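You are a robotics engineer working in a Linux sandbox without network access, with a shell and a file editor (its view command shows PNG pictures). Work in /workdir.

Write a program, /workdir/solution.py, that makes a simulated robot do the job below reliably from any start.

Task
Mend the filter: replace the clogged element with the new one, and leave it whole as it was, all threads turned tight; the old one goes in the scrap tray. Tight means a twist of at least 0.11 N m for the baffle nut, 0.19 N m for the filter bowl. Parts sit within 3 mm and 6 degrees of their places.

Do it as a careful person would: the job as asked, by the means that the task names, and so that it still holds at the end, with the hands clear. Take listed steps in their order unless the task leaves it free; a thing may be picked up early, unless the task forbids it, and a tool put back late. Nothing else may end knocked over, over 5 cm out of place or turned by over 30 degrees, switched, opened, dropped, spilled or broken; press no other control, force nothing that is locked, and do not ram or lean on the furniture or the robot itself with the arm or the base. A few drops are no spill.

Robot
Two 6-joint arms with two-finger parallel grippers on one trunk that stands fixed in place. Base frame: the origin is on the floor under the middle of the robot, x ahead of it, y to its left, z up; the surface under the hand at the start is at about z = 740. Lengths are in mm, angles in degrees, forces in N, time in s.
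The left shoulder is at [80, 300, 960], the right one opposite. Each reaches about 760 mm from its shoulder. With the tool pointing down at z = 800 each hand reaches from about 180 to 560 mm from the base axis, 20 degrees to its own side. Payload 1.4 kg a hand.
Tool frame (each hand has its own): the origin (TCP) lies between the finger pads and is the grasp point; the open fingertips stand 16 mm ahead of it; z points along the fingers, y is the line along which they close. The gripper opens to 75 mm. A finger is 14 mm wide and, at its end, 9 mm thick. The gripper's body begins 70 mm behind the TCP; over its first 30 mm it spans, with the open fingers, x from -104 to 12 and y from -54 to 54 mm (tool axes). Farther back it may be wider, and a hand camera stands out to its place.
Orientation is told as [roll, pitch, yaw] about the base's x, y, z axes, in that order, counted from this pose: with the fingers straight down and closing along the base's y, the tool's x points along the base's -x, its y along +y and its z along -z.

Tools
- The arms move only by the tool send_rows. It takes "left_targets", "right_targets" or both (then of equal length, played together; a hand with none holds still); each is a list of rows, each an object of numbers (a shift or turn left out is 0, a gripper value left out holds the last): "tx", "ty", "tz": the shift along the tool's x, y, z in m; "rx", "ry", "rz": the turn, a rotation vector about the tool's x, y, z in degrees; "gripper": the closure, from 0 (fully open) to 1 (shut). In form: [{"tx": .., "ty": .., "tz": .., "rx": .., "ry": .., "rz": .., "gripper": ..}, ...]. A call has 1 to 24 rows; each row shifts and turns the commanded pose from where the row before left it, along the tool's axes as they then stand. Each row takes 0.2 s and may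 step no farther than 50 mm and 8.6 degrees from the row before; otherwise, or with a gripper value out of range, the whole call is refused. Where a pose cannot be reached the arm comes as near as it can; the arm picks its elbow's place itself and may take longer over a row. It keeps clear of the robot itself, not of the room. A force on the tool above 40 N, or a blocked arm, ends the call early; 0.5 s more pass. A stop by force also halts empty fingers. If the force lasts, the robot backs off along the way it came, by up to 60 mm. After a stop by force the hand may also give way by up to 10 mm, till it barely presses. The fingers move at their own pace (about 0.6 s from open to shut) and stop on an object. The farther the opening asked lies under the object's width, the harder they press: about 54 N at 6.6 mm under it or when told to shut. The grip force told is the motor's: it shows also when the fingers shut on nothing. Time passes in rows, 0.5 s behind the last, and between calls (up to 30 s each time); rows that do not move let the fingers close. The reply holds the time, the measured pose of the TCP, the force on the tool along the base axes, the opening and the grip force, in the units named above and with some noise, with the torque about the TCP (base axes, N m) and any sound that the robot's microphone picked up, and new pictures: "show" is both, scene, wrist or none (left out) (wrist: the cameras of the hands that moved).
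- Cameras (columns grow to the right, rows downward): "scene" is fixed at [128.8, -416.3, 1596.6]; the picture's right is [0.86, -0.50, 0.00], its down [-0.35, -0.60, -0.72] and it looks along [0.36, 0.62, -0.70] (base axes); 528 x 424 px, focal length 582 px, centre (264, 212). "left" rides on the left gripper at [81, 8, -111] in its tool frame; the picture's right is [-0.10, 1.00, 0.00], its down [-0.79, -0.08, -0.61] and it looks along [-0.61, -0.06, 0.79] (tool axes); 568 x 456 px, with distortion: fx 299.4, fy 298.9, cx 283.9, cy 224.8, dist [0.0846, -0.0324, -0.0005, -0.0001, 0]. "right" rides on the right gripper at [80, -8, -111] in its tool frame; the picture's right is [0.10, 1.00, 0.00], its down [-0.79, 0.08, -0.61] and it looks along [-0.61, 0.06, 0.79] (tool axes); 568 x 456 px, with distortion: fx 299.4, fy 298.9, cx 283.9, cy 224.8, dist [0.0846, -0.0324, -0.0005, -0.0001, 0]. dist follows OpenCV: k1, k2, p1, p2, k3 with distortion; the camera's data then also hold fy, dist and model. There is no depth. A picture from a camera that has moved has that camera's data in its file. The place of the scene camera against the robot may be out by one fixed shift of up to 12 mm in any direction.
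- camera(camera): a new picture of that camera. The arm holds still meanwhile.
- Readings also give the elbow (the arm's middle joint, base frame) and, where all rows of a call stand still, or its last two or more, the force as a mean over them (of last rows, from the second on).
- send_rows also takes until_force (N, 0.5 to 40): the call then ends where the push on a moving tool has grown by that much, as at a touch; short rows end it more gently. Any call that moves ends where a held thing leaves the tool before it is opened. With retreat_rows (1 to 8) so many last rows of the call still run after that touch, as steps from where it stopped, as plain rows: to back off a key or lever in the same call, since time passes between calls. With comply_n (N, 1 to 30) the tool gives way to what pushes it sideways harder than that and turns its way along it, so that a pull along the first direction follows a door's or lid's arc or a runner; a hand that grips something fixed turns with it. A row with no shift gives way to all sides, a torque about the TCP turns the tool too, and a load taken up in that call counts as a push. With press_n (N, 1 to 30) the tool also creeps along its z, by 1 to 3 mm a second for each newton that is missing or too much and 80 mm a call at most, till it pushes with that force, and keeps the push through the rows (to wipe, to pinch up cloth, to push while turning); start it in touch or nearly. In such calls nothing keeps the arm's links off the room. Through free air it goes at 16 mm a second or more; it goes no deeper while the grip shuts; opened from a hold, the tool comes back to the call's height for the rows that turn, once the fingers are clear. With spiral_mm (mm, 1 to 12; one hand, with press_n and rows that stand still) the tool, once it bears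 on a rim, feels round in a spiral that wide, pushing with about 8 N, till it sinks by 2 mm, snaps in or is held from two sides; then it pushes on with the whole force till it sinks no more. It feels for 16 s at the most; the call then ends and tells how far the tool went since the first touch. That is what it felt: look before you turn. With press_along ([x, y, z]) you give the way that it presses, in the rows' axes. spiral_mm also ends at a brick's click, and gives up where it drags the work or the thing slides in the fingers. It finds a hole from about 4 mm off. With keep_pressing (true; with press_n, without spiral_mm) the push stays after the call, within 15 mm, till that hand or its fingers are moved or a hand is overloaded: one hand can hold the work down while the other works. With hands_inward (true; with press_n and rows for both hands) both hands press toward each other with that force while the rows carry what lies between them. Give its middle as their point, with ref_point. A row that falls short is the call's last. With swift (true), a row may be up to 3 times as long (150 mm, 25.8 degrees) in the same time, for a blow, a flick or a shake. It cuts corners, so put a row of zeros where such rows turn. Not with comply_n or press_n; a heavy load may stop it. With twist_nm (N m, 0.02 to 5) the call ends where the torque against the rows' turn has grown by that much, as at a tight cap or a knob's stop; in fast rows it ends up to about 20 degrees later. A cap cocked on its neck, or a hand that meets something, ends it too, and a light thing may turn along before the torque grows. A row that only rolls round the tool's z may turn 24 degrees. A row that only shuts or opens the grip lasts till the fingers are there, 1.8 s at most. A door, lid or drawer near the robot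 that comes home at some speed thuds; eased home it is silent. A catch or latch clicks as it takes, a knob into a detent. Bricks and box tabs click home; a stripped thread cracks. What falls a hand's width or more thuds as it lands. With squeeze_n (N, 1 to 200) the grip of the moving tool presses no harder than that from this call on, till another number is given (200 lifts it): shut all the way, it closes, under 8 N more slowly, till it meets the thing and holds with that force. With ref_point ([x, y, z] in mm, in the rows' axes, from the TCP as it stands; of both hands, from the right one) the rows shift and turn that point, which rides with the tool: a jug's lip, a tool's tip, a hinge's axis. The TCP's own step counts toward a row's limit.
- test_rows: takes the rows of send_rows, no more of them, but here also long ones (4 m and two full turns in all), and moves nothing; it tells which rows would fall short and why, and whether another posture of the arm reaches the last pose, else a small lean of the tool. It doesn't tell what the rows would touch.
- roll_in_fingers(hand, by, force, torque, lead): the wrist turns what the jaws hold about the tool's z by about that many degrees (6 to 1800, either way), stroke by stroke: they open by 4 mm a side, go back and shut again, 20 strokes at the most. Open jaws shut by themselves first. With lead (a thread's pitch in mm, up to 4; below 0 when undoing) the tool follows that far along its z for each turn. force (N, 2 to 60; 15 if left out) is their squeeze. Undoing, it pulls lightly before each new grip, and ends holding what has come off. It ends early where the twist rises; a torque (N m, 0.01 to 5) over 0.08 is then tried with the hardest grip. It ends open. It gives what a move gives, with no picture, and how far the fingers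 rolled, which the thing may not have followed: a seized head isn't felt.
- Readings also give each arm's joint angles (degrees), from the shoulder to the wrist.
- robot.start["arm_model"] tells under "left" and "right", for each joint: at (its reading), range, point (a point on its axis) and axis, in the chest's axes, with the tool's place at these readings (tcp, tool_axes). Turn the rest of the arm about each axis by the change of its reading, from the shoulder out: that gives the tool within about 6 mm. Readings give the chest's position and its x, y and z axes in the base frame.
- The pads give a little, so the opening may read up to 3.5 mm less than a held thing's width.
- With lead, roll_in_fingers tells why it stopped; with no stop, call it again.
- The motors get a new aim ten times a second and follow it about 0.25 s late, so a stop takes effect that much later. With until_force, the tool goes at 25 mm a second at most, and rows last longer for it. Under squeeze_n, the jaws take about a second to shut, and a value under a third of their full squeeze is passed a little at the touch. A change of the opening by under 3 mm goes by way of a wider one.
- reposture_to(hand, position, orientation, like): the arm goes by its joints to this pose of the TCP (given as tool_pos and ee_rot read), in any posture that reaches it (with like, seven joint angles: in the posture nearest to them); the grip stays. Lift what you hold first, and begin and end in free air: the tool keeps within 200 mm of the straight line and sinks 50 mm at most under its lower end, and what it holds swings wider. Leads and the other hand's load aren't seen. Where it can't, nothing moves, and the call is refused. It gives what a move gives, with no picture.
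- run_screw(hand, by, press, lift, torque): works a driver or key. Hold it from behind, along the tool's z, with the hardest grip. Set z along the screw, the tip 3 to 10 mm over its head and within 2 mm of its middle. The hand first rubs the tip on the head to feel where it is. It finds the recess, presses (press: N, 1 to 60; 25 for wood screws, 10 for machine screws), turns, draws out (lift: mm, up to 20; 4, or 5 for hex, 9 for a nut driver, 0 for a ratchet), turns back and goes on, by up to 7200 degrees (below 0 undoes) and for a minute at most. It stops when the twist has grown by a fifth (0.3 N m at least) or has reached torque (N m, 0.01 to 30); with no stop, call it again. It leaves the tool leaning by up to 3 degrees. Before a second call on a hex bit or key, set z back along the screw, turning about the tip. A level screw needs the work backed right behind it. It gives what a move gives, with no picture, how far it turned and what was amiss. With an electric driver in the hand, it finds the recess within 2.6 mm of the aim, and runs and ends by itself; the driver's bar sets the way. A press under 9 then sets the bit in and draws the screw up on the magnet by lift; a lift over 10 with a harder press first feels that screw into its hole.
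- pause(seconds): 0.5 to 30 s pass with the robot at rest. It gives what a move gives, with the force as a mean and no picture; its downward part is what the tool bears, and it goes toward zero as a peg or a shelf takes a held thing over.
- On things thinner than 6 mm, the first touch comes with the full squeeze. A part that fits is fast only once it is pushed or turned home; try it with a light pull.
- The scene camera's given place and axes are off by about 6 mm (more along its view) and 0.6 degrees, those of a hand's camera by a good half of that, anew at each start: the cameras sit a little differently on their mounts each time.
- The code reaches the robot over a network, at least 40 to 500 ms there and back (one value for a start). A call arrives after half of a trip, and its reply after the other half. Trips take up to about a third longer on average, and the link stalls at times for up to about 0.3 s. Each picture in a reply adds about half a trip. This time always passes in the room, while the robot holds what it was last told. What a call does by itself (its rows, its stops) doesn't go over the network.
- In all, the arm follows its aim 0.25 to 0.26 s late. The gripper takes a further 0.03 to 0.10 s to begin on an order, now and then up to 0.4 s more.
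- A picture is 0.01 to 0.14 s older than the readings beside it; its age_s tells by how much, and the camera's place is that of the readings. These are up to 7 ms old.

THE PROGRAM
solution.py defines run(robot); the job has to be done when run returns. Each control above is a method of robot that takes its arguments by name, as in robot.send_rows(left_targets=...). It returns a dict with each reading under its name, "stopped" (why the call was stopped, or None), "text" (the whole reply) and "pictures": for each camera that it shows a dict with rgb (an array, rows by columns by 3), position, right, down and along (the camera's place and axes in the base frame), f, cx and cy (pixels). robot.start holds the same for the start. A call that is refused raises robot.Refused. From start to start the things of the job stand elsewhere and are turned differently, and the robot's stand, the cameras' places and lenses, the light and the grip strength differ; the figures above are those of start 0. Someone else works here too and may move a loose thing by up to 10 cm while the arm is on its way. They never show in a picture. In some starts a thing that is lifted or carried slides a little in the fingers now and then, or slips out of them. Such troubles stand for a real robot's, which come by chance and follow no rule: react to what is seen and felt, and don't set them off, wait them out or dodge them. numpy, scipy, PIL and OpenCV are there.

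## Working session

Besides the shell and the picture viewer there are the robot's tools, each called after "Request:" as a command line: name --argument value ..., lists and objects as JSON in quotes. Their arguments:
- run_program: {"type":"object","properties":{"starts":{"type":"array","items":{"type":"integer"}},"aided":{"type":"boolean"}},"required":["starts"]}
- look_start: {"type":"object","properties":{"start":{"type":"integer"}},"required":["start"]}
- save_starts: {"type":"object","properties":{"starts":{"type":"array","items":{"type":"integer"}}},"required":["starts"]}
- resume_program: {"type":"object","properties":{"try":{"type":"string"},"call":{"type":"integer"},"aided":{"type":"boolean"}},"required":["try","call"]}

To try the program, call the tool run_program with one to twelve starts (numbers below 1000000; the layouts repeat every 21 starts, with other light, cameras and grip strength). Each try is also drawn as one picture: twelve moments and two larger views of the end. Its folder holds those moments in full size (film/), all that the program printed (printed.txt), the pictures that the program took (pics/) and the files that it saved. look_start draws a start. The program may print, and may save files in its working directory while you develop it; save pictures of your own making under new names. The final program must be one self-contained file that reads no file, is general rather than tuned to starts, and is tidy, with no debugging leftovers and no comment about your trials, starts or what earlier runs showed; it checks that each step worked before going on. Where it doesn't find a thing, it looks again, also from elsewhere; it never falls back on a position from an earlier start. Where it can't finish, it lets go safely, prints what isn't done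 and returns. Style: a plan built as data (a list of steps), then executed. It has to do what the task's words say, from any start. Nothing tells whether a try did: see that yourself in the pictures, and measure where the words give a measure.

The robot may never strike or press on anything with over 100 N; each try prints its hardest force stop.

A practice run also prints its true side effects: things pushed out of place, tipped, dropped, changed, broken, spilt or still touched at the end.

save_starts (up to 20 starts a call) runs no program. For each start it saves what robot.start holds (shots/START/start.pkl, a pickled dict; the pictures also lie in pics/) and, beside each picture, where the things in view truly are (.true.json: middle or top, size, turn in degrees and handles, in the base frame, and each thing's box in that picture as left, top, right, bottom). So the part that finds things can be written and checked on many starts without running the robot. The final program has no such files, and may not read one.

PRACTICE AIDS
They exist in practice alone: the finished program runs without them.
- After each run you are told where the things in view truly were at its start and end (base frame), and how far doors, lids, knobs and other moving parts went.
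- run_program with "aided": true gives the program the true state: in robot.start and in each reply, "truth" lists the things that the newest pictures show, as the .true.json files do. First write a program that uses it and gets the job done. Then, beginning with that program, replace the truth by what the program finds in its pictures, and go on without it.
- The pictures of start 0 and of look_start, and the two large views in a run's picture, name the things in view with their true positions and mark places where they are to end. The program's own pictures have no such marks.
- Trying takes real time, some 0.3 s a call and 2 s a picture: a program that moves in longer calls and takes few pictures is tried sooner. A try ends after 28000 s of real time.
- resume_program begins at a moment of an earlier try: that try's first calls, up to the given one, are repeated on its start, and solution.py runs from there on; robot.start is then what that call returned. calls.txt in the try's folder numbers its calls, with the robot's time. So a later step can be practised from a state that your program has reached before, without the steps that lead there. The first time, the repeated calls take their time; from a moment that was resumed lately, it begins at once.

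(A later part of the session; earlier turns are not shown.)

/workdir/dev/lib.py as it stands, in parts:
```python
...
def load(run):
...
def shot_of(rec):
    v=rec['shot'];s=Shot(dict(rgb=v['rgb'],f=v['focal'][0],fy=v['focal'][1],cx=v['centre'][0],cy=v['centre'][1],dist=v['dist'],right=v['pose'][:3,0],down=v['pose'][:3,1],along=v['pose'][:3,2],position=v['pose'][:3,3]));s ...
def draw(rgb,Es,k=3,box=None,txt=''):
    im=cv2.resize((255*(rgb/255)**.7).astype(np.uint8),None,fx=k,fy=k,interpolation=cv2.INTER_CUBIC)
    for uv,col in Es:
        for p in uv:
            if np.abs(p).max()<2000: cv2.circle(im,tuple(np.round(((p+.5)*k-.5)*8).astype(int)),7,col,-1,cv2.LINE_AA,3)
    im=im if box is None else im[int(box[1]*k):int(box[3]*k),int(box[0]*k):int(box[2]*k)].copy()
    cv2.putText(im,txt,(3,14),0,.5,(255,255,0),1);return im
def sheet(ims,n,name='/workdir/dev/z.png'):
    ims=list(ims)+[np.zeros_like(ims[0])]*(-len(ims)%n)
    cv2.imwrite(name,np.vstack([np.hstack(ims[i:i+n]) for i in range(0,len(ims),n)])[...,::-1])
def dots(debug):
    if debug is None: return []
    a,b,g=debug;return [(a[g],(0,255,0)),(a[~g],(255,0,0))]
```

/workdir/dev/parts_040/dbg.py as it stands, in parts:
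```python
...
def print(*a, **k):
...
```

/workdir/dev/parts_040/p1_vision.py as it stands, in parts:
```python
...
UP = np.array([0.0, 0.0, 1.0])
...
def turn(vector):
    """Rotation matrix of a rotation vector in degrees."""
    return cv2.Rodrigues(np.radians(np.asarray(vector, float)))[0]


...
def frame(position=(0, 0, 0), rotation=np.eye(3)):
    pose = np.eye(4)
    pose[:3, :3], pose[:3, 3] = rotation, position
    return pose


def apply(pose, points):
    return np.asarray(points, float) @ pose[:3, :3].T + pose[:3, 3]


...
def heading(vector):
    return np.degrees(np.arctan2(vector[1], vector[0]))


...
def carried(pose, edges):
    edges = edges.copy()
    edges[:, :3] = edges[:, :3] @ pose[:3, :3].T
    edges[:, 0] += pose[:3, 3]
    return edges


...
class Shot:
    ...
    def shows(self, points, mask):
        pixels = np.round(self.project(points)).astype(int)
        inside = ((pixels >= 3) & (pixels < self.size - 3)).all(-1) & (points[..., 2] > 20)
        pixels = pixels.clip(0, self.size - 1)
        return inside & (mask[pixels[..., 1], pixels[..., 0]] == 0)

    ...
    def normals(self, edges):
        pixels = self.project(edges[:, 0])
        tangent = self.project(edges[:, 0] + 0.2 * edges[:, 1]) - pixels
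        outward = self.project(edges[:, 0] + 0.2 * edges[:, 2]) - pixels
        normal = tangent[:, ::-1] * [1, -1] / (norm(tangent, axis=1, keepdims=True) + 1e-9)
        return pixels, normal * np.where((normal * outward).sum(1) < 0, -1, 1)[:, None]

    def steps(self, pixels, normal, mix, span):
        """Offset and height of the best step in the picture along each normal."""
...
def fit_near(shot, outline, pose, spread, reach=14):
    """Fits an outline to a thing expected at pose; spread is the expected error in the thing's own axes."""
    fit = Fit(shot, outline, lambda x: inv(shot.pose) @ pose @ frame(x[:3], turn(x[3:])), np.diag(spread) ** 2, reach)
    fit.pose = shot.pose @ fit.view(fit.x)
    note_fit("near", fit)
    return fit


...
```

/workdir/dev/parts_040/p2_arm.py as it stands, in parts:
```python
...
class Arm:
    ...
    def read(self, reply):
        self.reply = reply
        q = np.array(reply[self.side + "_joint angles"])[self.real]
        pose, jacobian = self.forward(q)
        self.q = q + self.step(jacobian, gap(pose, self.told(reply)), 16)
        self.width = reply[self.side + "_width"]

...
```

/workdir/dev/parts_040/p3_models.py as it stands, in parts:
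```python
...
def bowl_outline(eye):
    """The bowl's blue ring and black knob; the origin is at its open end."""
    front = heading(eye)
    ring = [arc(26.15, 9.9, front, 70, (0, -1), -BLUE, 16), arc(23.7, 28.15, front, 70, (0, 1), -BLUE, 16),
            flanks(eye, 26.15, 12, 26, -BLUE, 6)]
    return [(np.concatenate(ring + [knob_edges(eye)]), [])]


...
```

```bash
cd /workdir && cat > dev/lean.py <<'E'
import sys,glob,re,numpy as np
for d in sorted(glob.glob(f'/workdir/runs/{sys.argv[1]}*')):
    t=open(d+'/debug.txt').read().split('\n'); cur=None
    print('##',d)
    for i,l in enumerate(t):
        if l.startswith('====='): cur=re.search(r'\d+_\w+',l).group(0)
        if cur==sys.argv[2] and (l.strip().startswith('foot') or 'rise' in l):
            m=re.search(sys.argv[3]+r' (\[.*?\]) y\S+ (t\d+) (\[.*?\])',t[i+1])
            print(l, '  | true', *(m.groups() if m else ''))
E
python3 dev/lean.py 041 6_put_on "filter bowl"
```

```text
## /workdir/runs/041_start117
    foot [-41.76  25.47 142.31] lean [ 1.47 -0.98] tilt 29.7   | true [397.0, -31.0, 928.0] t4 [880.0, 976.0]
    foot [ -5.51  -0.64 118.71] lean [ 0.87 -0.36] tilt 29.7   | true [432.0, -56.0, 904.0] t3 [857.0, 952.0]
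    foot [  2.37  -2.26 120.45] lean [-0.83 -0.16] tilt 29.6   | true [439.0, -57.0, 906.0] t2 [859.0, 953.0]
    foot [ -0.69   0.75 116.95] lean [-0.14 -0.84] tilt 29.6   | true [436.0, -55.0, 903.0] t3 [855.0, 950.0]
    foot [-2.53  0.5  83.84] lean [ 0.64 -0.54] tilt 29.7   | true [435.0, -55.0, 869.0] t3 [822.0, 917.0]
    foot [-0.5  -0.81 84.03] lean [ 0.25 -0.29] tilt 29.7   | true [437.0, -56.0, 870.0] t2 [822.0, 917.0]
    foot [-3.26  0.47 67.74] lean [ 0.81 -0.54] tilt 29.7   | true [435.0, -55.0, 854.0] t3 [806.0, 901.0]
    foot [-3.13  0.2  67.72] lean [ 0.79 -0.63] tilt 29.7   | true [435.0, -55.0, 854.0] t3 [806.0, 901.0]
    foot [ 2.02 -1.   67.34] lean [-0.1  -0.59] tilt 29.7   | true [439.0, -56.0, 853.0] t2 [806.0, 900.0]
    foot [ 0.38  0.53 66.78] lean [ 0.35 -0.97] tilt 29.8   | true [438.0, -55.0, 852.0] t2 [805.0, 900.0]
    foot [-0.36 -0.05 63.9 ] lean [ 0.52 -0.69] tilt 29.3   | true [437.0, -55.0, 850.0] t0 [804.0, 896.0]
    rise 1.5   | true
    rise 1.8   | true
## /workdir/runs/041_start122
    foot [-40.56  14.92 148.11] lean [0.83 0.18] tilt 27.0   | true [458.0, 83.0, 934.0] t3 [886.0, 982.0]
    foot [ -5.89  -0.97 115.19] lean [ 1.19 -0.32] tilt 27.0   | true [494.0, 68.0, 900.0] t4 [852.0, 949.0]
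    foot [ -0.23  -2.57 116.26] lean [ 0.06 -0.14] tilt 27.0   | true [498.0, 67.0, 901.0] t2 [854.0, 949.0]
    foot [  1.36   0.36 116.22] lean [-0.29 -0.79] tilt 27.0   | true [500.0, 69.0, 901.0] t3 [854.0, 949.0]
    foot [-2.6   0.16 84.82] lean [ 0.24 -0.06] tilt 27.0   | true [496.0, 70.0, 870.0] t3 [823.0, 918.0]
    foot [-2.85  0.32 80.54] lean [ 0.43 -0.26] tilt 27.0   | true [496.0, 70.0, 866.0] t3 [818.0, 914.0]
    foot [-2.65  0.42 80.42] lean [ 0.4 -0.2] tilt 27.0   | true [496.0, 70.0, 866.0] t3 [818.0, 914.0]
    foot [-3.63  0.45 69.08] lean [ 0.88 -0.26] tilt 26.9   | true [496.0, 70.0, 855.0] t3 [807.0, 903.0]
    foot [ 0.41 -2.06 69.97] lean [-0.03  0.17] tilt 26.9   | true [499.0, 68.0, 856.0] t2 [808.0, 903.0]
    foot [ 1.1  -0.11 69.93] lean [-0.23 -0.23] tilt 26.9   | true [500.0, 69.0, 856.0] t2 [808.0, 903.0]
    foot [ 1.1  -0.06 69.95] lean [-0.23 -0.21] tilt 26.8   | true [500.0, 69.0, 856.0] t2 [808.0, 903.0]
    foot [ 0.89 -0.53 64.69] lean [-2.39  1.24] tilt 23.5   | true [498.0, 70.0, 850.0] t0 [804.0, 896.0]
    rise 1.9   | true
    rise 2.0   | true
## /workdir/runs/041_start123
    foot [-37.84  27.2  146.47] lean [ 0.56 -0.12] tilt 27.7   | true [400.0, -29.0, 932.0] t3 [885.0, 980.0]
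    foot [ -5.21  -1.13 116.76] lean [ 0.81 -0.41] tilt 27.7   | true [433.0, -57.0, 902.0] t3 [854.0, 949.0]
    foot [  1.04  -0.35 114.21] lean [-0.24 -0.82] tilt 27.8   | true [438.0, -56.0, 900.0] t3 [852.0, 947.0]
    foot [-2.62 -1.15 85.22] lean [ 0.4  -0.42] tilt 27.8   | true [435.0, -56.0, 871.0] t2 [824.0, 919.0]
    foot [-1.68 -0.22 85.33] lean [ 0.19 -0.7 ] tilt 27.9   | true [436.0, -56.0, 871.0] t2 [824.0, 919.0]
    foot [-3.14 -0.05 70.36] lean [ 0.43 -0.23] tilt 27.9   | true [434.0, -55.0, 856.0] t2 [809.0, 904.0]
    foot [-2.63  0.47 69.15] lean [ 0.36 -0.56] tilt 27.9   | true [435.0, -55.0, 855.0] t2 [808.0, 902.0]
    foot [-1.08  0.93 67.14] lean [ 0.16 -0.87] tilt 27.9   | true [436.0, -54.0, 853.0] t2 [806.0, 901.0]
    foot [ 0.99 -1.32 66.06] lean [-0.19 -0.36] tilt 27.7   | true [438.0, -56.0, 852.0] t1 [806.0, 899.0]
    foot [ 0.24 -0.43 63.61] lean [ 0.07 -0.33] tilt 27.4   | true [437.0, -55.0, 850.0] t0 [804.0, 896.0]
    rise 1.8   | true
    rise 2.0   | true
## /workdir/runs/041_start125
    foot [-44.13  18.65 144.78] lean [ 1.2  -0.01] tilt 27.1   | true [454.0, 36.0, 931.0] t3 [883.0, 979.0]
    foot [ -4.6   -1.44 119.24] lean [0.72 0.2 ] tilt 27.1   | true [495.0, 18.0, 904.0] t3 [856.0, 952.0]
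    foot [ -0.65  -1.07 117.44] lean [ 0.1  -0.16] tilt 27.1   | true [498.0, 18.0, 902.0] t2 [855.0, 949.0]
    foot [-2.02  0.21 82.86] lean [0.44 0.11] tilt 27.1   | true [497.0, 20.0, 869.0] t3 [821.0, 916.0]
    foot [-2.86  1.4  70.18] lean [ 0.66 -0.18] tilt 27.0   | true [496.0, 21.0, 856.0] t3 [808.0, 904.0]
    foot [ 1.21 -1.7  71.27] lean [-0.32  0.36] tilt 27.0   | true [500.0, 18.0, 857.0] t2 [810.0, 904.0]
    foot [-1.26  0.18 70.45] lean [0.18 0.01] tilt 27.0   | true [497.0, 20.0, 856.0] t3 [809.0, 904.0]
    foot [-1.33  0.32 70.32] lean [0.23 0.03] tilt 27.0   | true [497.0, 20.0, 856.0] t3 [809.0, 904.0]
    foot [-2.14  0.94 67.18] lean [ 0.54 -0.22] tilt 26.9   | true [497.0, 20.0, 853.0] t3 [805.0, 901.0]
    foot [-1.97  0.78 67.05] lean [ 0.79 -0.21] tilt 26.9   | true [497.0, 20.0, 853.0] t3 [805.0, 901.0]
    foot [-1.87  0.79 67.19] lean [ 0.76 -0.17] tilt 26.9   | true [497.0, 20.0, 853.0] t3 [805.0, 901.0]
    foot [-1.68  0.67 67.22] lean [ 0.68 -0.15] tilt 26.9   | true [497.0, 20.0, 853.0] t3 [805.0, 901.0]
    foot [-0.87  0.34 63.82] lean [0.84 0.  ] tilt 26.5   | true [498.0, 20.0, 850.0] t0 [804.0, 896.0]
    rise 0.7   | true
    rise 1.1   | true
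## /workdir/runs/041_start29
    foot [-37.59  27.53 146.5 ] lean [ 0.66 -0.7 ] tilt 27.5   | true [400.0, -30.0, 932.0] t3 [884.0, 980.0]
    foot [ -4.77   1.8  114.38] lean [ 0.91 -0.71] tilt 27.5   | true [433.0, -54.0, 900.0] t3 [852.0, 948.0]
    foot [  1.1   -3.91 116.27] lean [-0.16  0.22] tilt 27.5   | true [438.0, -59.0, 902.0] t2 [855.0, 949.0]
    foot [  0.72   0.19 114.62] lean [-0.22 -0.6 ] tilt 27.5   | true [438.0, -56.0, 900.0] t2 [852.0, 947.0]
    foot [-1.83  1.77 84.47] lean [ 0.63 -0.18] tilt 27.5   | true [436.0, -54.0, 870.0] t3 [823.0, 918.0]
    foot [-2.07  1.84 81.05] lean [ 0.8  -0.46] tilt 27.6   | true [436.0, -54.0, 867.0] t3 [819.0, 914.0]
    foot [ 0.34 -0.59 81.72] lean [ 0.37 -0.06] tilt 27.6   | true [438.0, -56.0, 867.0] t2 [820.0, 915.0]
    foot [-2.32  2.14 71.03] lean [ 0.72 -0.29] tilt 27.6   | true [436.0, -53.0, 857.0] t2 [810.0, 904.0]
    foot [-1.74  1.49 69.36] lean [ 0.73 -0.29] tilt 27.7   | true [436.0, -54.0, 855.0] t2 [808.0, 903.0]
    foot [ 0.25 -0.64 69.99] lean [0.36 0.01] tilt 27.7   | true [438.0, -55.0, 856.0] t2 [809.0, 903.0]
    foot [ 0.22 -0.62 70.02] lean [ 0.38 -0.04] tilt 27.6   | true [438.0, -55.0, 856.0] t2 [809.0, 903.0]
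    foot [-0.36 -0.31 63.83] lean [ 0.51 -0.2 ] tilt 27.2   | true [437.0, -55.0, 850.0] t0 [804.0, 896.0]
    rise 2.2   | true
    rise 2.8   | true
## /workdir/runs/041_start34
    foot [-37.92  18.07 147.55] lean [ 0.39 -0.17] tilt 26.7   | true [462.0, 36.0, 932.0] t3 [884.0, 980.0]
    foot [ -5.53   0.01 114.4 ] lean [ 0.91 -0.68] tilt 26.7   | true [495.0, 18.0, 898.0] t4 [850.0, 947.0]
    foot [ -0.06  -1.02 115.42] lean [-0.26 -0.49] tilt 26.7   | true [499.0, 17.0, 899.0] t3 [852.0, 947.0]
    foot [-3.28  0.64 84.83] lean [ 0.21 -0.64] tilt 26.6   | true [496.0, 19.0, 869.0] t3 [821.0, 917.0]
    foot [-2.84  0.37 82.22] lean [ 0.16 -0.69] tilt 26.6   | true [497.0, 19.0, 866.0] t3 [818.0, 914.0]
    foot [-2.52  0.62 79.85] lean [ 0.19 -0.83] tilt 26.6   | true [497.0, 19.0, 864.0] t3 [816.0, 912.0]
    foot [-3.8   0.63 71.2 ] lean [ 0.24 -0.51] tilt 26.5   | true [496.0, 19.0, 855.0] t3 [807.0, 903.0]
    foot [-1.58 -0.86 71.7 ] lean [-0.32 -0.28] tilt 26.5   | true [498.0, 18.0, 856.0] t3 [808.0, 904.0]
    foot [ 0.43 -0.47 71.85] lean [-0.75 -0.41] tilt 26.5   | true [500.0, 18.0, 856.0] t3 [809.0, 904.0]
    foot [ 0.48 -0.45 71.77] lean [-0.73 -0.39] tilt 26.5   | true [500.0, 18.0, 856.0] t3 [809.0, 904.0]
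    foot [ 0.15  0.   66.74] lean [-0.51 -0.61] tilt 26.4   | true [500.0, 19.0, 851.0] t3 [803.0, 899.0]
    foot [ 0.29 -0.03 66.6 ] lean [-0.77 -0.41] tilt 26.3   | true [499.0, 19.0, 851.0] t3 [803.0, 898.0]
    foot [-0.69  0.79 65.46] lean [-1.04  0.13] tilt 25.8   | true [498.0, 20.0, 850.0] t0 [804.0, 896.0]
    rise 0.6   | true
    rise 1.1   | true
## /workdir/runs/041_start46
    foot [-44.4    9.61 147.03] lean [1.11 0.15] tilt 27.2   | true [456.0, 129.0, 932.0] t4 [884.0, 981.0]
    foot [ -6.36  -0.26 114.01] lean [ 1.44 -0.3 ] tilt 27.2   | true [494.0, 119.0, 899.0] t4 [850.0, 947.0]
    foot [  0.55  -1.53 114.01] lean [ 0.1  -0.15] tilt 27.2   | true [500.0, 118.0, 899.0] t3 [851.0, 947.0]
    foot [-2.88  0.4  82.24] lean [ 0.51 -0.3 ] tilt 27.2   | true [496.0, 120.0, 867.0] t3 [820.0, 915.0]
    foot [-3.07  0.46 80.78] lean [ 0.56 -0.44] tilt 27.2   | true [496.0, 120.0, 866.0] t3 [818.0, 914.0]
    foot [ 0.43 -0.25 78.94] lean [ 0.22 -0.36] tilt 27.2   | true [500.0, 119.0, 864.0] t3 [816.0, 911.0]
    foot [-3.46  0.91 69.78] lean [ 0.31 -0.17] tilt 27.1   | true [496.0, 120.0, 855.0] t3 [807.0, 903.0]
    foot [-3.71  0.7  68.39] lean [ 0.29 -0.28] tilt 27.1   | true [496.0, 120.0, 853.0] t3 [806.0, 901.0]
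    foot [-3.66  0.74 68.49] lean [ 0.26 -0.25] tilt 27.1   | true [496.0, 120.0, 853.0] t3 [806.0, 901.0]
    foot [ 1.11 -0.66 67.5 ] lean [-0.65  0.02] tilt 27.0   | true [500.0, 119.0, 852.0] t2 [805.0, 900.0]
    foot [ 0.55 -0.35 66.07] lean [-0.44 -0.01] tilt 27.0   | true [500.0, 119.0, 851.0] t3 [803.0, 899.0]
    foot [-1.14  0.33 65.27] lean [-0.69  0.37] tilt 26.6   | true [498.0, 120.0, 850.0] t0 [804.0, 896.0]
    rise 2.3   | true
    rise 2.3   | true
## /workdir/runs/041_start53
    foot [-40.43  27.33 145.98] lean [ 0.96 -0.19] tilt 28.5   | true [399.0, -27.0, 932.0] t3 [884.0, 979.0]
    foot [ -4.48   1.76 115.99] lean [ 1.03 -0.25] tilt 28.5   | true [433.0, -54.0, 902.0] t3 [854.0, 950.0]
    foot [ -0.2   -1.68 117.88] lean [0.04 0.34] tilt 28.5   | true [437.0, -57.0, 903.0] t2 [856.0, 950.0]
    foot [-2.35  1.17 82.87] lean [ 0.68 -0.22] tilt 28.5   | true [435.0, -54.0, 869.0] t2 [821.0, 916.0]
    foot [-2.37  1.21 81.46] lean [ 0.74 -0.36] tilt 28.5   | true [435.0, -54.0, 867.0] t3 [820.0, 915.0]
    foot [-0.6  -0.28 80.55] lean [ 0.57 -0.19] tilt 28.5   | true [437.0, -55.0, 867.0] t2 [819.0, 914.0]
    foot [-2.95  0.93 68.43] lean [ 0.73 -0.03] tilt 28.5   | true [435.0, -54.0, 854.0] t2 [807.0, 902.0]
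    foot [-2.87  0.62 67.32] lean [ 0.73 -0.19] tilt 28.5   | true [435.0, -54.0, 854.0] t2 [806.0, 901.0]
    foot [-1.19  0.46 67.18] lean [ 0.49 -0.22] tilt 28.5   | true [436.0, -54.0, 853.0] t2 [806.0, 900.0]
    foot [-1.19  0.51 67.24] lean [ 0.58 -0.27] tilt 28.5   | true [436.0, -54.0, 853.0] t2 [806.0, 900.0]
    foot [-0.05 -0.79 63.71] lean [ 0.45 -0.05] tilt 28.1   | true [437.0, -55.0, 850.0] t0 [804.0, 896.0]
    rise 2.2   | true
    rise 2.9   | true
```

```bash
cd /workdir && cat parts/p1_vision.py; cat dev/sv.py; cat dev/xlib.py
```

```text
from contextlib import suppress
from dataclasses import dataclass, replace
from functools import cached_property
from itertools import product
from typing import Callable

import cv2
import numpy as np
from numpy.linalg import inv, norm
from scipy.spatial.transform import Rotation

TABLE = 740.0
REACH = 740.0  # no hand gets farther ahead
UP = np.array([0.0, 0.0, 1.0])
DOWN_TOOL = np.diag([-1.0, 1.0, -1.0])
LIGHT, RED, BLUE = np.eye(3)
WARM = RED - 0.5 * BLUE
ANY = np.zeros(3)


# ------------------------------------------------------------------ poses

def turn(vector):
    """Rotation matrix of a rotation vector in degrees."""
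    return cv2.Rodrigues(np.radians(np.asarray(vector, float)))[0]


def turn_of(rotation):
    return np.degrees(Rotation.from_matrix(rotation).as_rotvec())


def frame(position=(0, 0, 0), rotation=np.eye(3)):
    pose = np.eye(4)
    pose[:3, :3], pose[:3, 3] = rotation, position
    return pose


def apply(pose, points):
    return np.asarray(points, float) @ pose[:3, :3].T + pose[:3, 3]


def shifted(pose, twist):
    """The pose moved by twist[:3] and turned on the spot by twist[3:], in the outer axes."""
    twist = np.r_[twist, np.zeros(6 - len(twist))]
    return frame(pose[:3, 3] + twist[:3], turn(twist[3:]) @ pose[:3, :3])


def gap(start, goal):
    """The twist that takes one pose to another."""
    return np.r_[goal[:3, 3] - start[:3, 3], turn_of(goal[:3, :3] @ start[:3, :3].T)]


def heading(vector):
    return np.degrees(np.arctan2(vector[1], vector[0]))


def level(angle):
    return np.array([np.cos(np.radians(angle)), np.sin(np.radians(angle)), 0.0])


def wrapped(angle):
    return (angle + 180) % 360 - 180


def apart(one, other):
    """Level distance between points."""
    return norm((one - other)[..., :2], axis=-1)


def is_upright(pose):
    return pose[2, 2] > 0.7


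def tool_at(point, yaw, tilt):
    """Tool pose whose fingers lean from straight down by tilt toward the heading yaw."""
    return frame(point, turn([0, 0, yaw]) @ turn([0, -tilt, 0]) @ DOWN_TOOL)


def yaw_of(tool):
    return heading(-tool[:3, 0])


def tilt_of(tool):
    return np.degrees(np.arctan2(-tool[2, 0], -tool[2, 2]))


# ------------------------------------------------------------------ edges and pictures
# An edge sample has four rows: point, tangent, outward direction, and the mix of the
# channels LIGHT, RED and BLUE that rises outward (ANY: a change of any kind will do).

def rise(change, mix):
    """How much a change of the channels looks like the edge that the mix describes."""
    return np.where(mix.any(-1), (change * mix).sum(-1), norm(change * [1, 2, 1.5], axis=-1) - 1.5)


def line(start, end, outward, mix, count):
    start, end = np.array(start, float), np.array(end, float)
    edges = np.zeros((count, 4, 3))
    edges[:, 0] = start + np.outer((np.arange(count) + 0.5) / count, end - start)
    edges[:, 1], edges[:, 2], edges[:, 3] = (end - start) / norm(end - start), outward, mix
    return edges


def arc(radius, z, middle, half, outward, mix, count):
    """Part of a circle round the z axis; outward is given as (radial, axial)."""
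    radial = np.array([level(middle + half * (2 * (i + 0.5) / count - 1)) for i in range(count)])
    edges = np.zeros((count, 4, 3))
    edges[:, 0], edges[:, 1] = radius * radial + z * UP, np.cross(UP, radial)
    edges[:, 2], edges[:, 3] = outward[0] * radial + outward[1] * UP, mix
    return edges


def flanks(eye, radius, low, high, mix, count):
    """The two straight outlines of a cylinder round the z axis."""
    half = np.degrees(np.arccos(min(radius / max(norm(eye[:2]), 1e-6), 0.99)))
    sides = [level(heading(eye) + sign * half) for sign in (-1, 1)]
    return np.concatenate([line(radius * u + low * UP, radius * u + high * UP, u, mix, count) for u in sides])


def drum(radius, low, high):
    return np.array([radius * level(a) + z * UP for a in range(0, 360, 20) for z in (low, high)])


def block(half_x, half_y, low, high):
    return np.array([(i * half_x, j * half_y, z) for i in (-1, 1) for j in (-1, 1) for z in (low, high)], float)


def carried(pose, edges):
    edges = edges.copy()
    edges[:, :3] = edges[:, :3] @ pose[:3, :3].T
    edges[:, 0] += pose[:3, 3]
    return edges


def placed(outline, pose):
    """The outline of a thing that is set at this pose."""
    return lambda eye: [(carried(pose, edges), []) for edges, _ in outline(apply(inv(pose), eye))]


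class Shot:
    """One picture: its lens, its pose, and the part of it that the hand hides."""

    def __init__(self, picture):
        self.rgb = np.asarray(picture["rgb"])
        r, g, b = np.moveaxis(self.rgb.astype(np.float32), 2, 0)
        self.channels = cv2.GaussianBlur(np.dstack([(r + g + b) / 3, r - g, b - (r + g) / 2]), (0, 0), 0.6)
        self.focal = np.array([picture["f"], picture.get("fy", picture["f"])])
        self.centre = np.array([picture["cx"], picture["cy"]])
        self.dist = np.array(picture.get("dist", np.zeros(5)), float)
        self.size = np.array(self.rgb.shape[1::-1])
        u, _, vt = np.linalg.svd(np.array([picture["right"], picture["down"], picture["along"]]).T)
        self.pose = frame(picture["position"], u @ vt)
        self.hidden = np.zeros(self.rgb.shape[:2], np.uint8)

    def project(self, points):
        """Pixels of points given in the camera's frame."""
        xy = points[..., :2] / np.maximum(points[..., 2:], 1)
        r2 = np.minimum((xy ** 2).sum(-1, keepdims=True), 2.5)
        k1, k2, skew = self.dist[0], self.dist[1], self.dist[[3, 2]]
        xy = xy * (1 + k1 * r2 + k2 * r2 ** 2 + 2 * (xy @ skew)[..., None]) + r2 * skew
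        return xy * self.focal + self.centre

    def sample(self, pixels):
        pixels = pixels.astype(np.float32)
        return cv2.remap(self.channels, pixels[..., 0], pixels[..., 1], cv2.INTER_LINEAR,
                         borderMode=cv2.BORDER_REPLICATE)

    def cover(self, solids, grow=2):
        """Mask of convex solids given in the camera's frame."""
        mask = np.zeros(self.rgb.shape[:2], np.uint8)
        for solid in solids:
            hull = cv2.convexHull(np.round(self.project(solid)).clip(-3000, 3000).astype(np.int32))
            cv2.fillConvexPoly(mask, hull, 1)
            if grow:
                cv2.polylines(mask, [hull], True, 1, 2 * grow)
        return mask

    def shows(self, points, mask):
        pixels = np.round(self.project(points)).astype(int)
        inside = ((pixels >= 3) & (pixels < self.size - 3)).all(-1) & (points[..., 2] > 20)
        pixels = pixels.clip(0, self.size - 1)
        return inside & (mask[pixels[..., 1], pixels[..., 0]] == 0)

    def visible(self, view, layers):
        """Of layers [(edges, solids in front of them)], the samples that can be seen."""
        return np.concatenate([
            edges[self.shows(apply(view, edges[:, 0]), self.hidden | self.cover([apply(view, s) for s in solids]))]
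            for edges, solids in layers])

    @cached_property
    def surfaces(self):
        """Masks of the brown table, of white paper and of the red tray."""
        light, red, blue = np.moveaxis(cv2.GaussianBlur(self.channels, (0, 0), 1.2), 2, 0)
        red, blue = red / (light + 1), blue / (light + 1)
        brownish = (red > 0.03) & (red < 0.4) & (blue < -0.17) & (blue > -0.55) & (light > 40) & (self.hidden == 0)
        if brownish.sum() < 1000:
            return dict(table=brownish, paper=brownish & False, tray=red > 0.55)
        bright, warm = np.median(light[brownish]), red - np.median(red[brownish])
        cool = blue - np.median(blue[brownish])
        return dict(table=(np.hypot(warm, cool) < 0.075) & (light > 0.3 * bright),
                    paper=(np.hypot(warm + 0.15, cool - 0.2) < 0.1) & (light > bright), tray=red > 0.55)

    def marks(self, points, mask):
        """Which points of the room lie in the mask, and which can be seen at all."""
        points = apply(inv(self.pose), points)
        return self.shows(points, self.hidden | ~mask), self.shows(points, self.hidden)

    def bare_round(self, spots, radius):
        """Whether enough bare table or tray shows round the spots, on their near side or all round."""
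        toward = (self.pose[:3, 3] - spots) * [1, 1, 0]
        toward /= norm(toward, axis=-1, keepdims=True)
        ring = np.array([spots + radius * toward @ turn(angle * UP) for angle in range(-90, 270, 15)])
        bare, seen = self.marks(ring, self.surfaces["table"] | self.surfaces["tray"])
        return (bare[:13].sum(0) >= 0.5 * seen[:13].sum(0)) | (bare.sum(0) >= 0.4 * seen.sum(0))

    def hide(self, solids):
        """Leaves out of account what these solids of the room cover."""
        self.hidden |= self.cover([apply(inv(self.pose), solid) for solid in solids])

    def normals(self, edges):
        pixels = self.project(edges[:, 0])
        tangent = self.project(edges[:, 0] + 0.2 * edges[:, 1]) - pixels
        outward = self.project(edges[:, 0] + 0.2 * edges[:, 2]) - pixels
        normal = tangent[:, ::-1] * [1, -1] / (norm(tangent, axis=1, keepdims=True) + 1e-9)
        return pixels, normal * np.where((normal * outward).sum(1) < 0, -1, 1)[:, None]

    def steps(self, pixels, normal, mix, span):
        """Offset and height of the best step in the picture along each normal."""
        offsets = np.arange(-span - 1, span + 1.01, 0.5)
        ray = pixels[:, None] + normal[:, None] * offsets[:, None]
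        along = (normal[:, ::-1] * [1, -1])[:, None]
        colours = sum(self.sample(ray + k * along) for k in (-1, 0, 1)) / 3
        shade = np.clip(colours[..., 0].mean(1, keepdims=True) / 120, 0.5, 1)
        slope = rise(colours[:, 2:] - colours[:, :-2], mix[:, None]) / shade
        before, here, after = slope[:, :-2], slope[:, 1:-1], slope[:, 2:]
        offsets = offsets[2:-2]
        merit = np.where((here >= before) & (here > after), here, 0) * np.exp(-0.5 * (offsets / span) ** 2)
        best = np.arange(len(merit)), merit.argmax(1)
        a, b, c = before[best], here[best], after[best]
        found = merit.max(1) > 0
        fine = np.where(found, 0.25 * (a - c) / np.minimum(a - 2 * b + c, -1e-6), 0)
        return offsets[best[1]] + fine, np.where(found, b, 0)


class Fit:
    """The pose of an edge model in a picture.

    outline(eye) gives the model's layers as seen from eye; view(x) gives its pose in the
    camera for the unknowns x, which are expected at zero with the given covariance.
    """

    def __init__(self, shot, outline, view, covariance, reach=0, tries=3):
        self.shot, self.outline, self.view = shot, outline, view
        self.prior = inv(covariance)
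        self.x, self.information = np.zeros(len(covariance)), np.zeros_like(covariance)
        self.share, self.count, self.merit = 0.0, 0, -np.inf
        for x in self.guesses(reach, tries):
            self.refine(x)

    def linearise(self, x):
        view = self.view(x)
        edges = self.shot.visible(view, self.outline(inv(view)[:3, 3]))
        pixels, normal = self.shot.normals(carried(view, edges))
        moved = [self.shot.project(apply(self.view(x + 0.01 * step), edges[:, 0])) for step in np.eye(len(x))]
        return edges, pixels, normal, (np.stack(moved, -1) - pixels[..., None]) / 0.01

    def guesses(self, reach, tries):
        """Starting values: zero, and the best shifts of the whole outline within reach pixels."""
        zero = np.zeros(len(self.x))
        edges, pixels, normal, motion = self.linearise(zero)
        if not reach or len(edges) < 8:
            return [zero]
        ticks = np.arange(-reach, reach + 0.1, 2.0)
        shifts = np.stack(np.meshgrid(ticks, ticks), -1).reshape(-1, 1, 2)
        contrast = self.shot.sample(pixels + shifts + 2 * normal) - self.shot.sample(pixels + shifts - 2 * normal)
        merit = rise(contrast, edges[:, 3]).clip(-15, 15).mean(1)
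        motion = motion.reshape(-1, len(zero))
        guesses = [zero]
        for _ in range(tries):
            shift = shifts[merit.argmax(), 0]
            merit[norm(shifts[:, 0] - shift, axis=1) < 7] = -np.inf
            guesses.append(np.linalg.solve(motion.T @ motion / len(edges) + self.prior,
                                           motion.T @ np.tile(shift, len(edges)) / len(edges)))
        return guesses

    def refine(self, x):
        for span in (7, 5, 3.5, 2.5, 2, 2):
            edges, pixels, normal, motion = self.linearise(x)
            if len(edges) < 8:
                return
            offset, height = self.shot.steps(pixels, normal, edges[:, 3], span)
            jacobian = np.einsum("ijk,ij->ik", motion, normal)
            step = np.zeros(len(x))
            for _ in range(3):
                miss = offset - jacobian @ step
                weight = np.clip((height - 1) / 3, 0, 1) / (1 + (3 * miss / span) ** 2) / 0.8 ** 2
                information = jacobian.T @ (jacobian * weight[:, None])
                step = np.linalg.solve(information + self.prior, jacobian.T @ (weight * offset) - self.prior @ x)
            x = x + step
        good = (np.abs(miss) < 0.9) & (height > 1.5)
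        merit = (np.clip(height / 5, 0, 1) * np.exp(-miss ** 2)).mean() - 0.004 * x @ self.prior @ x
        if merit > self.merit:
            self.x, self.information, self.merit = x, information, merit
            self.share, self.count = good.mean(), good.sum()
            self.debug = pixels, pixels + normal * offset[:, None], good


def fit_near(shot, outline, pose, spread, reach=14):
    """Fits an outline to a thing expected at pose; spread is the expected error in the thing's own axes."""
    fit = Fit(shot, outline, lambda x: inv(shot.pose) @ pose @ frame(x[:3], turn(x[3:])), np.diag(spread) ** 2, reach)
    fit.pose = shot.pose @ fit.view(fit.x)
    note_fit("near", fit)
    return fit


def likely_spots(shot, outline, count, allowed=None):
    """The places on the table where an outline, with its x axis away from the camera, best matches the picture.

    allowed(spots) tells which places come into question.
    """
    eye = shot.pose[:3, 3]
    pixels = np.stack(np.meshgrid(*[np.arange(0.0, size, 3) for size in shot.size]), -1).reshape(-1, 1, 2)
    flat = cv2.undistortPoints((pixels - shot.centre) / shot.focal, np.eye(3), shot.dist)[:, 0]
    rays = np.c_[flat, np.ones(len(flat))] @ shot.pose[:3, :3].T
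    rays = rays[(rays[:, 2] < -0.3 * norm(rays, axis=1)) & (norm(rays[:, :2], axis=1) > 0.05)]
    spots = eye + rays * (TABLE - eye[2]) / rays[:, 2:]
    away = rays * [1, 1, 0] / norm(rays[:, :2], axis=1, keepdims=True)
    axes = np.stack([away, np.cross(UP, away), 0 * away + UP], 1)
    edges = np.concatenate([layer for layer, _ in outline(np.array([-200, 0, eye[2] - TABLE]))])[::2]
    wanted = shot.marks(spots + np.median(edges[:, 0], 0) @ axes, ~shot.surfaces["table"])[0] & (spots[:, 0] < REACH)
    if allowed:
        wanted &= allowed(spots)
    if not wanted.any():
        return []
    spots, axes = spots[wanted], axes[wanted] @ shot.pose[:3, :3]
    points = apply(inv(shot.pose), spots)[:, None] + edges[:, 0] @ axes
    outward = edges[:, 2] @ axes * points[..., 2:] * 2 / shot.focal[0]
    contrast = shot.sample(shot.project(points + outward)) - shot.sample(shot.project(points - outward))
    merit = (rise(contrast, edges[:, 3]).clip(-10, 20) * shot.shows(points, shot.hidden)).mean(1)
    best = []
    while len(best) < count and merit.max() > 7:
        best.append(spots[merit.argmax()])
        merit[apart(spots, best[-1]) < 30] = 0
    return best
"""sv.py run idx... : sheet of shots with their best fit"""
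exec(open('/workdir/dev/lib.py').read())
d=load(sys.argv[1]);ims=[]
for i in map(int,sys.argv[2:]):
    r=d['shots'][i];f=[x for x in r['fits'] if x[0]=='near' and x[2] is not None]
    ims.append(draw(r['shot']['rgb'],dots(max(f,key=lambda x:x[3])[2]) if f else [],1.1,txt=f"#{i} {r['pose'][:3,3].round()}"))
sheet(ims,2)
import pickle,json,time,os,numpy as np
from scipy.spatial.transform import Rotation as Rot
np.set_printoptions(precision=2,suppress=True,linewidth=200)
R0=np.diag([-1,1,-1.])
def rv(v): return Rot.from_rotvec(v).as_matrix()
def lg(R): return Rot.from_matrix(R).as_rotvec()
def ori(yaw,tilt): return rv([0,0,np.radians(yaw)])@rv([0,-np.radians(tilt),0])@R0
def pose(r,h): return np.array(r[h+'_tool_pos'],float),Rot.from_euler('xyz',r[h+'_ee_rot'],degrees=True).as_matrix()@R0
LOG=[]
class H:
    def __init__(s,robot,h):
        s.robot=robot;s.h=h;s.r=robot.start;s.p,s.R=pose(s.r,h)
    def rows(s,p,R,step=30,dstep=8,n=None):
        w=lg(s.R.T@R)
        n=n or max(1,int(np.ceil(max(np.linalg.norm(p-s.p)/step,np.degrees(np.linalg.norm(w))/dstep))))
        out=[];p0,R00=s.p.copy(),s.R.copy()
        for i in range(1,n+1):
            pi=p0+(p-p0)*i/n;Ri=R00@rv(w*i/n)
            out.append(s.row(pi,Ri))
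        return out
    def row(s,pi,Ri):
        t=s.R.T@(pi-s.p)/1000;a=np.degrees(lg(s.R.T@Ri));s.p,s.R=pi.copy(),Ri.copy()
        return dict(tx=t[0],ty=t[1],tz=t[2],rx=a[0],ry=a[1],rz=a[2])
    def send(s,rows,tag='',**kw):
        for i in range(0,len(rows),24):
            s.r=s.robot.send_rows(**{s.h+'_targets':rows[i:i+24]},**kw)
            s.log(tag)
            if s.r['stopped']: break
        return s.r
    def log(s,tag):
        r=s.r;h=s.h;p,R=pose(r,h)
        print(f"{tag:10s} t={r['time']:.1f} {h[0]} p={p} e={p-s.p} eR={np.degrees(lg(R@s.R.T))} F={r[h+'_force']} T={r[h+'_ft_torque']} w={r[h+'_width']} g={r[h+'_grasp_force']} q={r[h+'_joint angles']} stop={r['stopped']}")
        LOG.append((tag,h,s.p.copy(),s.R.copy(),r))
    def go(s,p,R=None,tag='go',step=30,dstep=8,n=None,**kw):
        return s.send(s.rows(np.array(p,float),s.R if R is None else R,step,dstep,n),tag,**kw)
    def look(s,tag='look',cam=None):
        return s.send([{'tx':0}]*3,tag,show=cam or 'wrist')
def dump(): pickle.dump(LOG,open('log.pkl','wb'))
def thing(r,n):
    for t in r.get('truth',[]):
        if t['name']==n and 'centre' in t: return t
```

```bash
cd /workdir && cat dev/lib.py | head -60
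```

```text
import pickle,sys,glob
for f in sorted(glob.glob('/workdir/parts/p*.py'))+['/workdir/parts/dbg.py']: exec(compile(open(f).read(),f,'exec'))
class Fake:
    def __init__(s,start): s.start=start
def start_of(n): return pickle.load(open(f'/workdir/shots/{n}/start.pkl','rb'))
def load(run):
    p=glob.glob(f'/workdir/runs/{run}/log.pkl') or glob.glob(f'/workdir/runs/{run}*/log.pkl')
    d=pickle.load(open(p[0],'rb'))
    b=p[0].replace('log.pkl','shots.bin')
    if os.path.exists(b):
        f=open(b,'rb')
        for r in d['shots']:
            a,h=pickle.load(f);r['shot']['rgb']=cv2.imdecode(a,-1);r['shot']['hidden']=cv2.imdecode(h,-1)
    return d
def shot_of(rec):
    v=rec['shot'];s=Shot(dict(rgb=v['rgb'],f=v['focal'][0],fy=v['focal'][1],cx=v['centre'][0],cy=v['centre'][1],dist=v['dist'],right=v['pose'][:3,0],down=v['pose'][:3,1],along=v['pose'][:3,2],position=v['pose'][:3,3]));s.hidden=v['hidden'];return s
def draw(rgb,Es,k=3,box=None,txt=''):
    im=cv2.resize((255*(rgb/255)**.7).astype(np.uint8),None,fx=k,fy=k,interpolation=cv2.INTER_CUBIC)
    for uv,col in Es:
        for p in uv:
            if np.abs(p).max()<2000: cv2.circle(im,tuple(np.round(((p+.5)*k-.5)*8).astype(int)),7,col,-1,cv2.LINE_AA,3)
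    im=im if box is None else im[int(box[1]*k):int(box[3]*k),int(box[0]*k):int(box[2]*k)].copy()
    cv2.putText(im,txt,(3,14),0,.5,(255,255,0),1);return im
def sheet(ims,n,name='/workdir/dev/z.png'):
    ims=list(ims)+[np.zeros_like(ims[0])]*(-len(ims)%n)
    cv2.imwrite(name,np.vstack([np.hstack(ims[i:i+n]) for i in range(0,len(ims),n)])[...,::-1])
def dots(debug):
    if debug is None: return []
    a,b,g=debug;return [(a[g],(0,255,0)),(a[~g],(255,0,0))]
```

```bash
cd /workdir && cat > dev/kb.py <<'E'
exec(open('/workdir/dev/lib.py').read())
note_fit=lambda *a:None
G=dict(ringlo=slice(0,16),ringhi=slice(16,32),ringfl=slice(32,44),knobfl=slice(44,50),knoblo=slice(50,53),knobhi=slice(53,56))
data=[]
for run in sorted(glob.glob('/workdir/runs/041*')+glob.glob('/workdir/runs/034*')):
    d=load(run.split('/')[-1]); S=d['shots']
    if not S[-1]['shot'].get('rgb') is not None: continue
    # the last shot shows the seated bowl from the grasp
    idx=[len(S)-1]
    for i in idx:
        r=S[i]; loc=[f for f in r['fits'] if f[0]=='locate']
        if not loc or loc[-1][3]<0.7: continue
        shot=shot_of(r); view=loc[-1][1]@frame(58*UP)
        eye=inv(view)[:3,3]
        edges=bowl_outline(eye)[0][0]
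        px,n=shot.normals(carried(view,edges)); off,h=shot.steps(px,n,edges[:,3],3)
        vis=shot.shows(apply(view,edges[:,0]),shot.hidden)
        out=[]
        for k,s in G.items():
            ok=(h[s]>2)&vis[s]; depth=apply(view,edges[s,0])[:,2].mean()
            out.append(np.median(off[s][ok])*depth/299 if ok.any() else np.nan)
        shot.pose=inv(view)
        front=frame((0,0,0),turn(heading(-eye)*UP))
        f=fit_near(shot,bowl_outline,front,[4,1,4,1,4,0.01],0)
        print(run[-12:],eye.round(),np.array(out),f.x,round(f.share,2))
        data.append(np.r_[out,f.x])
print(list(G)); print(np.nanmedian(data,0)); print(np.nanstd(data,0))
E
python3 dev/kb.py
```

```text
/034_start24 [-132.   11.  116.] [-0.27 -0.08  0.04  0.36  0.31   nan] [ 1.16 -0.4   0.   -0.66 -1.34 -0.  ] 0.92
/034_start29 [-141.    6.  117.] [-0.14 -0.18  0.05  0.14  0.33   nan] [ 0.61 -0.02  0.09 -0.13 -1.05 -0.  ] 0.96
/034_start36 [-140.   -2.  121.] [-0.31 -0.04  0.16  0.33  0.43   nan] [ 0.87 -0.1   0.43 -0.26 -1.65 -0.  ] 0.94
/034_start37 [-135.    2.  115.] [-0.18 -0.15  0.15  0.43  0.56   nan] [ 0.67 -0.12  0.28 -0.32 -1.41 -0.  ] 0.91
/034_start38 [-120.   72.  113.] [-0.05 -0.3   0.27  0.25  0.94   nan] [ 0.41  0.3  -0.11  0.25 -0.83  0.  ] 0.81
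/034_start39 [-137.    6.  110.] [-0.12 -0.32 -0.03  0.06  0.4    nan] [ 0.68  0.11  0.03 -0.04 -1.23 -0.  ] 0.94
/034_start40 [-143.    3.  116.] [-0.06 -0.34  0.16  0.09  0.23   nan] [ 0.47 -0.1   0.44 -0.23 -1.57 -0.  ] 0.98
/034_start41 [-108.   75.  111.] [ 0.13 -0.42  0.07  0.22  0.82   nan] [ 0.45 -0.03 -0.6  -0.26 -0.39 -0.  ] 0.87
/034_start42 [-127.   62.  114.] [ 0.12 -0.39 -0.05  0.34  0.65 -0.29] [ 0.51  0.03 -0.16 -0.01 -1.   -0.  ] 0.95
/034_start45 [-139.    7.  113.] [-0.03 -0.42  0.12  0.16  0.52   nan] [ 0.66  0.07  0.3  -0.11 -1.83 -0.  ] 0.96
/034_start53 [-136.    8.  108.] [-0.09 -0.34  0.11  0.24  0.62   nan] [ 0.93  0.    0.12 -0.13 -1.72 -0.  ] 0.96
041_start117 [-133.    5.  112.] [-0.19 -0.2   0.17  0.31  0.46   nan] [ 0.46  0.06  0.13 -0.07 -1.   -0.  ] 0.94
041_start122 [-122.   70.  113.] [ 0.07 -0.39 -0.06  0.23  0.76   nan] [ 0.43  0.04 -0.64 -0.13 -0.27 -0.  ] 0.92
041_start123 [-146.    6.  114.] [-0.11 -0.37  0.17  0.23  0.58   nan] [ 0.73  0.11  0.12 -0.04 -1.54 -0.  ] 0.94
041_start125 [-113.   80.  117.] [ 0.18 -0.41  0.14  0.3   0.69   nan] [ 0.22  0.04 -0.22 -0.14 -0.72 -0.  ] 0.94
/041_start29 [-139.    7.  115.] [-0.04 -0.31  0.15  0.22  0.58   nan] [ 0.5   0.03  0.1  -0.1  -1.19 -0.  ] 0.96
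/041_start34 [-104.   74.  108.] [ 0.09 -0.42  0.17  0.4   1.08   nan] [ 0.7  -0.02 -0.15 -0.28 -1.34 -0.  ] 0.85
/041_start46 [-127.   64.  117.] [ 0.08 -0.38 -0.12  0.29  0.48  0.05] [ 0.49 -0.04  0.11 -0.09 -1.33 -0.  ] 0.93
/041_start53 [-137.    8.  110.] [-0.07 -0.24 -0.02  0.22  0.6  -0.13] [ 0.72  0.02 -0.08 -0.1  -1.08 -0.  ] 0.96
['ringlo', 'ringhi', 'ringfl', 'knobfl', 'knoblo', 'knobhi']
[-0.06 -0.34  0.12  0.24  0.58 -0.13  0.61  0.02  0.09 -0.13 -1.23 -0.  ]
[0.13 0.11 0.1  0.1  0.21 0.14 0.21 0.13 0.28 0.17 0.41 0.  ]
```

```bash
cd /workdir && cat > dev/kb2.py <<'E'
exec(open('/workdir/dev/lib.py').read())
ims=[]
for run in ['041_start122','041_start46','041_start29','041_start34']:
    S=load(run)['shots']
    held=[i for i,r in enumerate(S) if 40<r['width']<48]
    for i in (len(S)-1,held[-6]):
        r=S[i]; f=[x for x in r['fits'] if x[0]=='near' and x[2] is not None]
        ims.append(draw(r['shot']['rgb'],dots(max(f,key=lambda x:x[3])[2]),3,(210,80,360,340),txt=f"{run} #{i}"))
sheet(ims,4)
E
python3 dev/kb2.py
```

```text
(no output)
```

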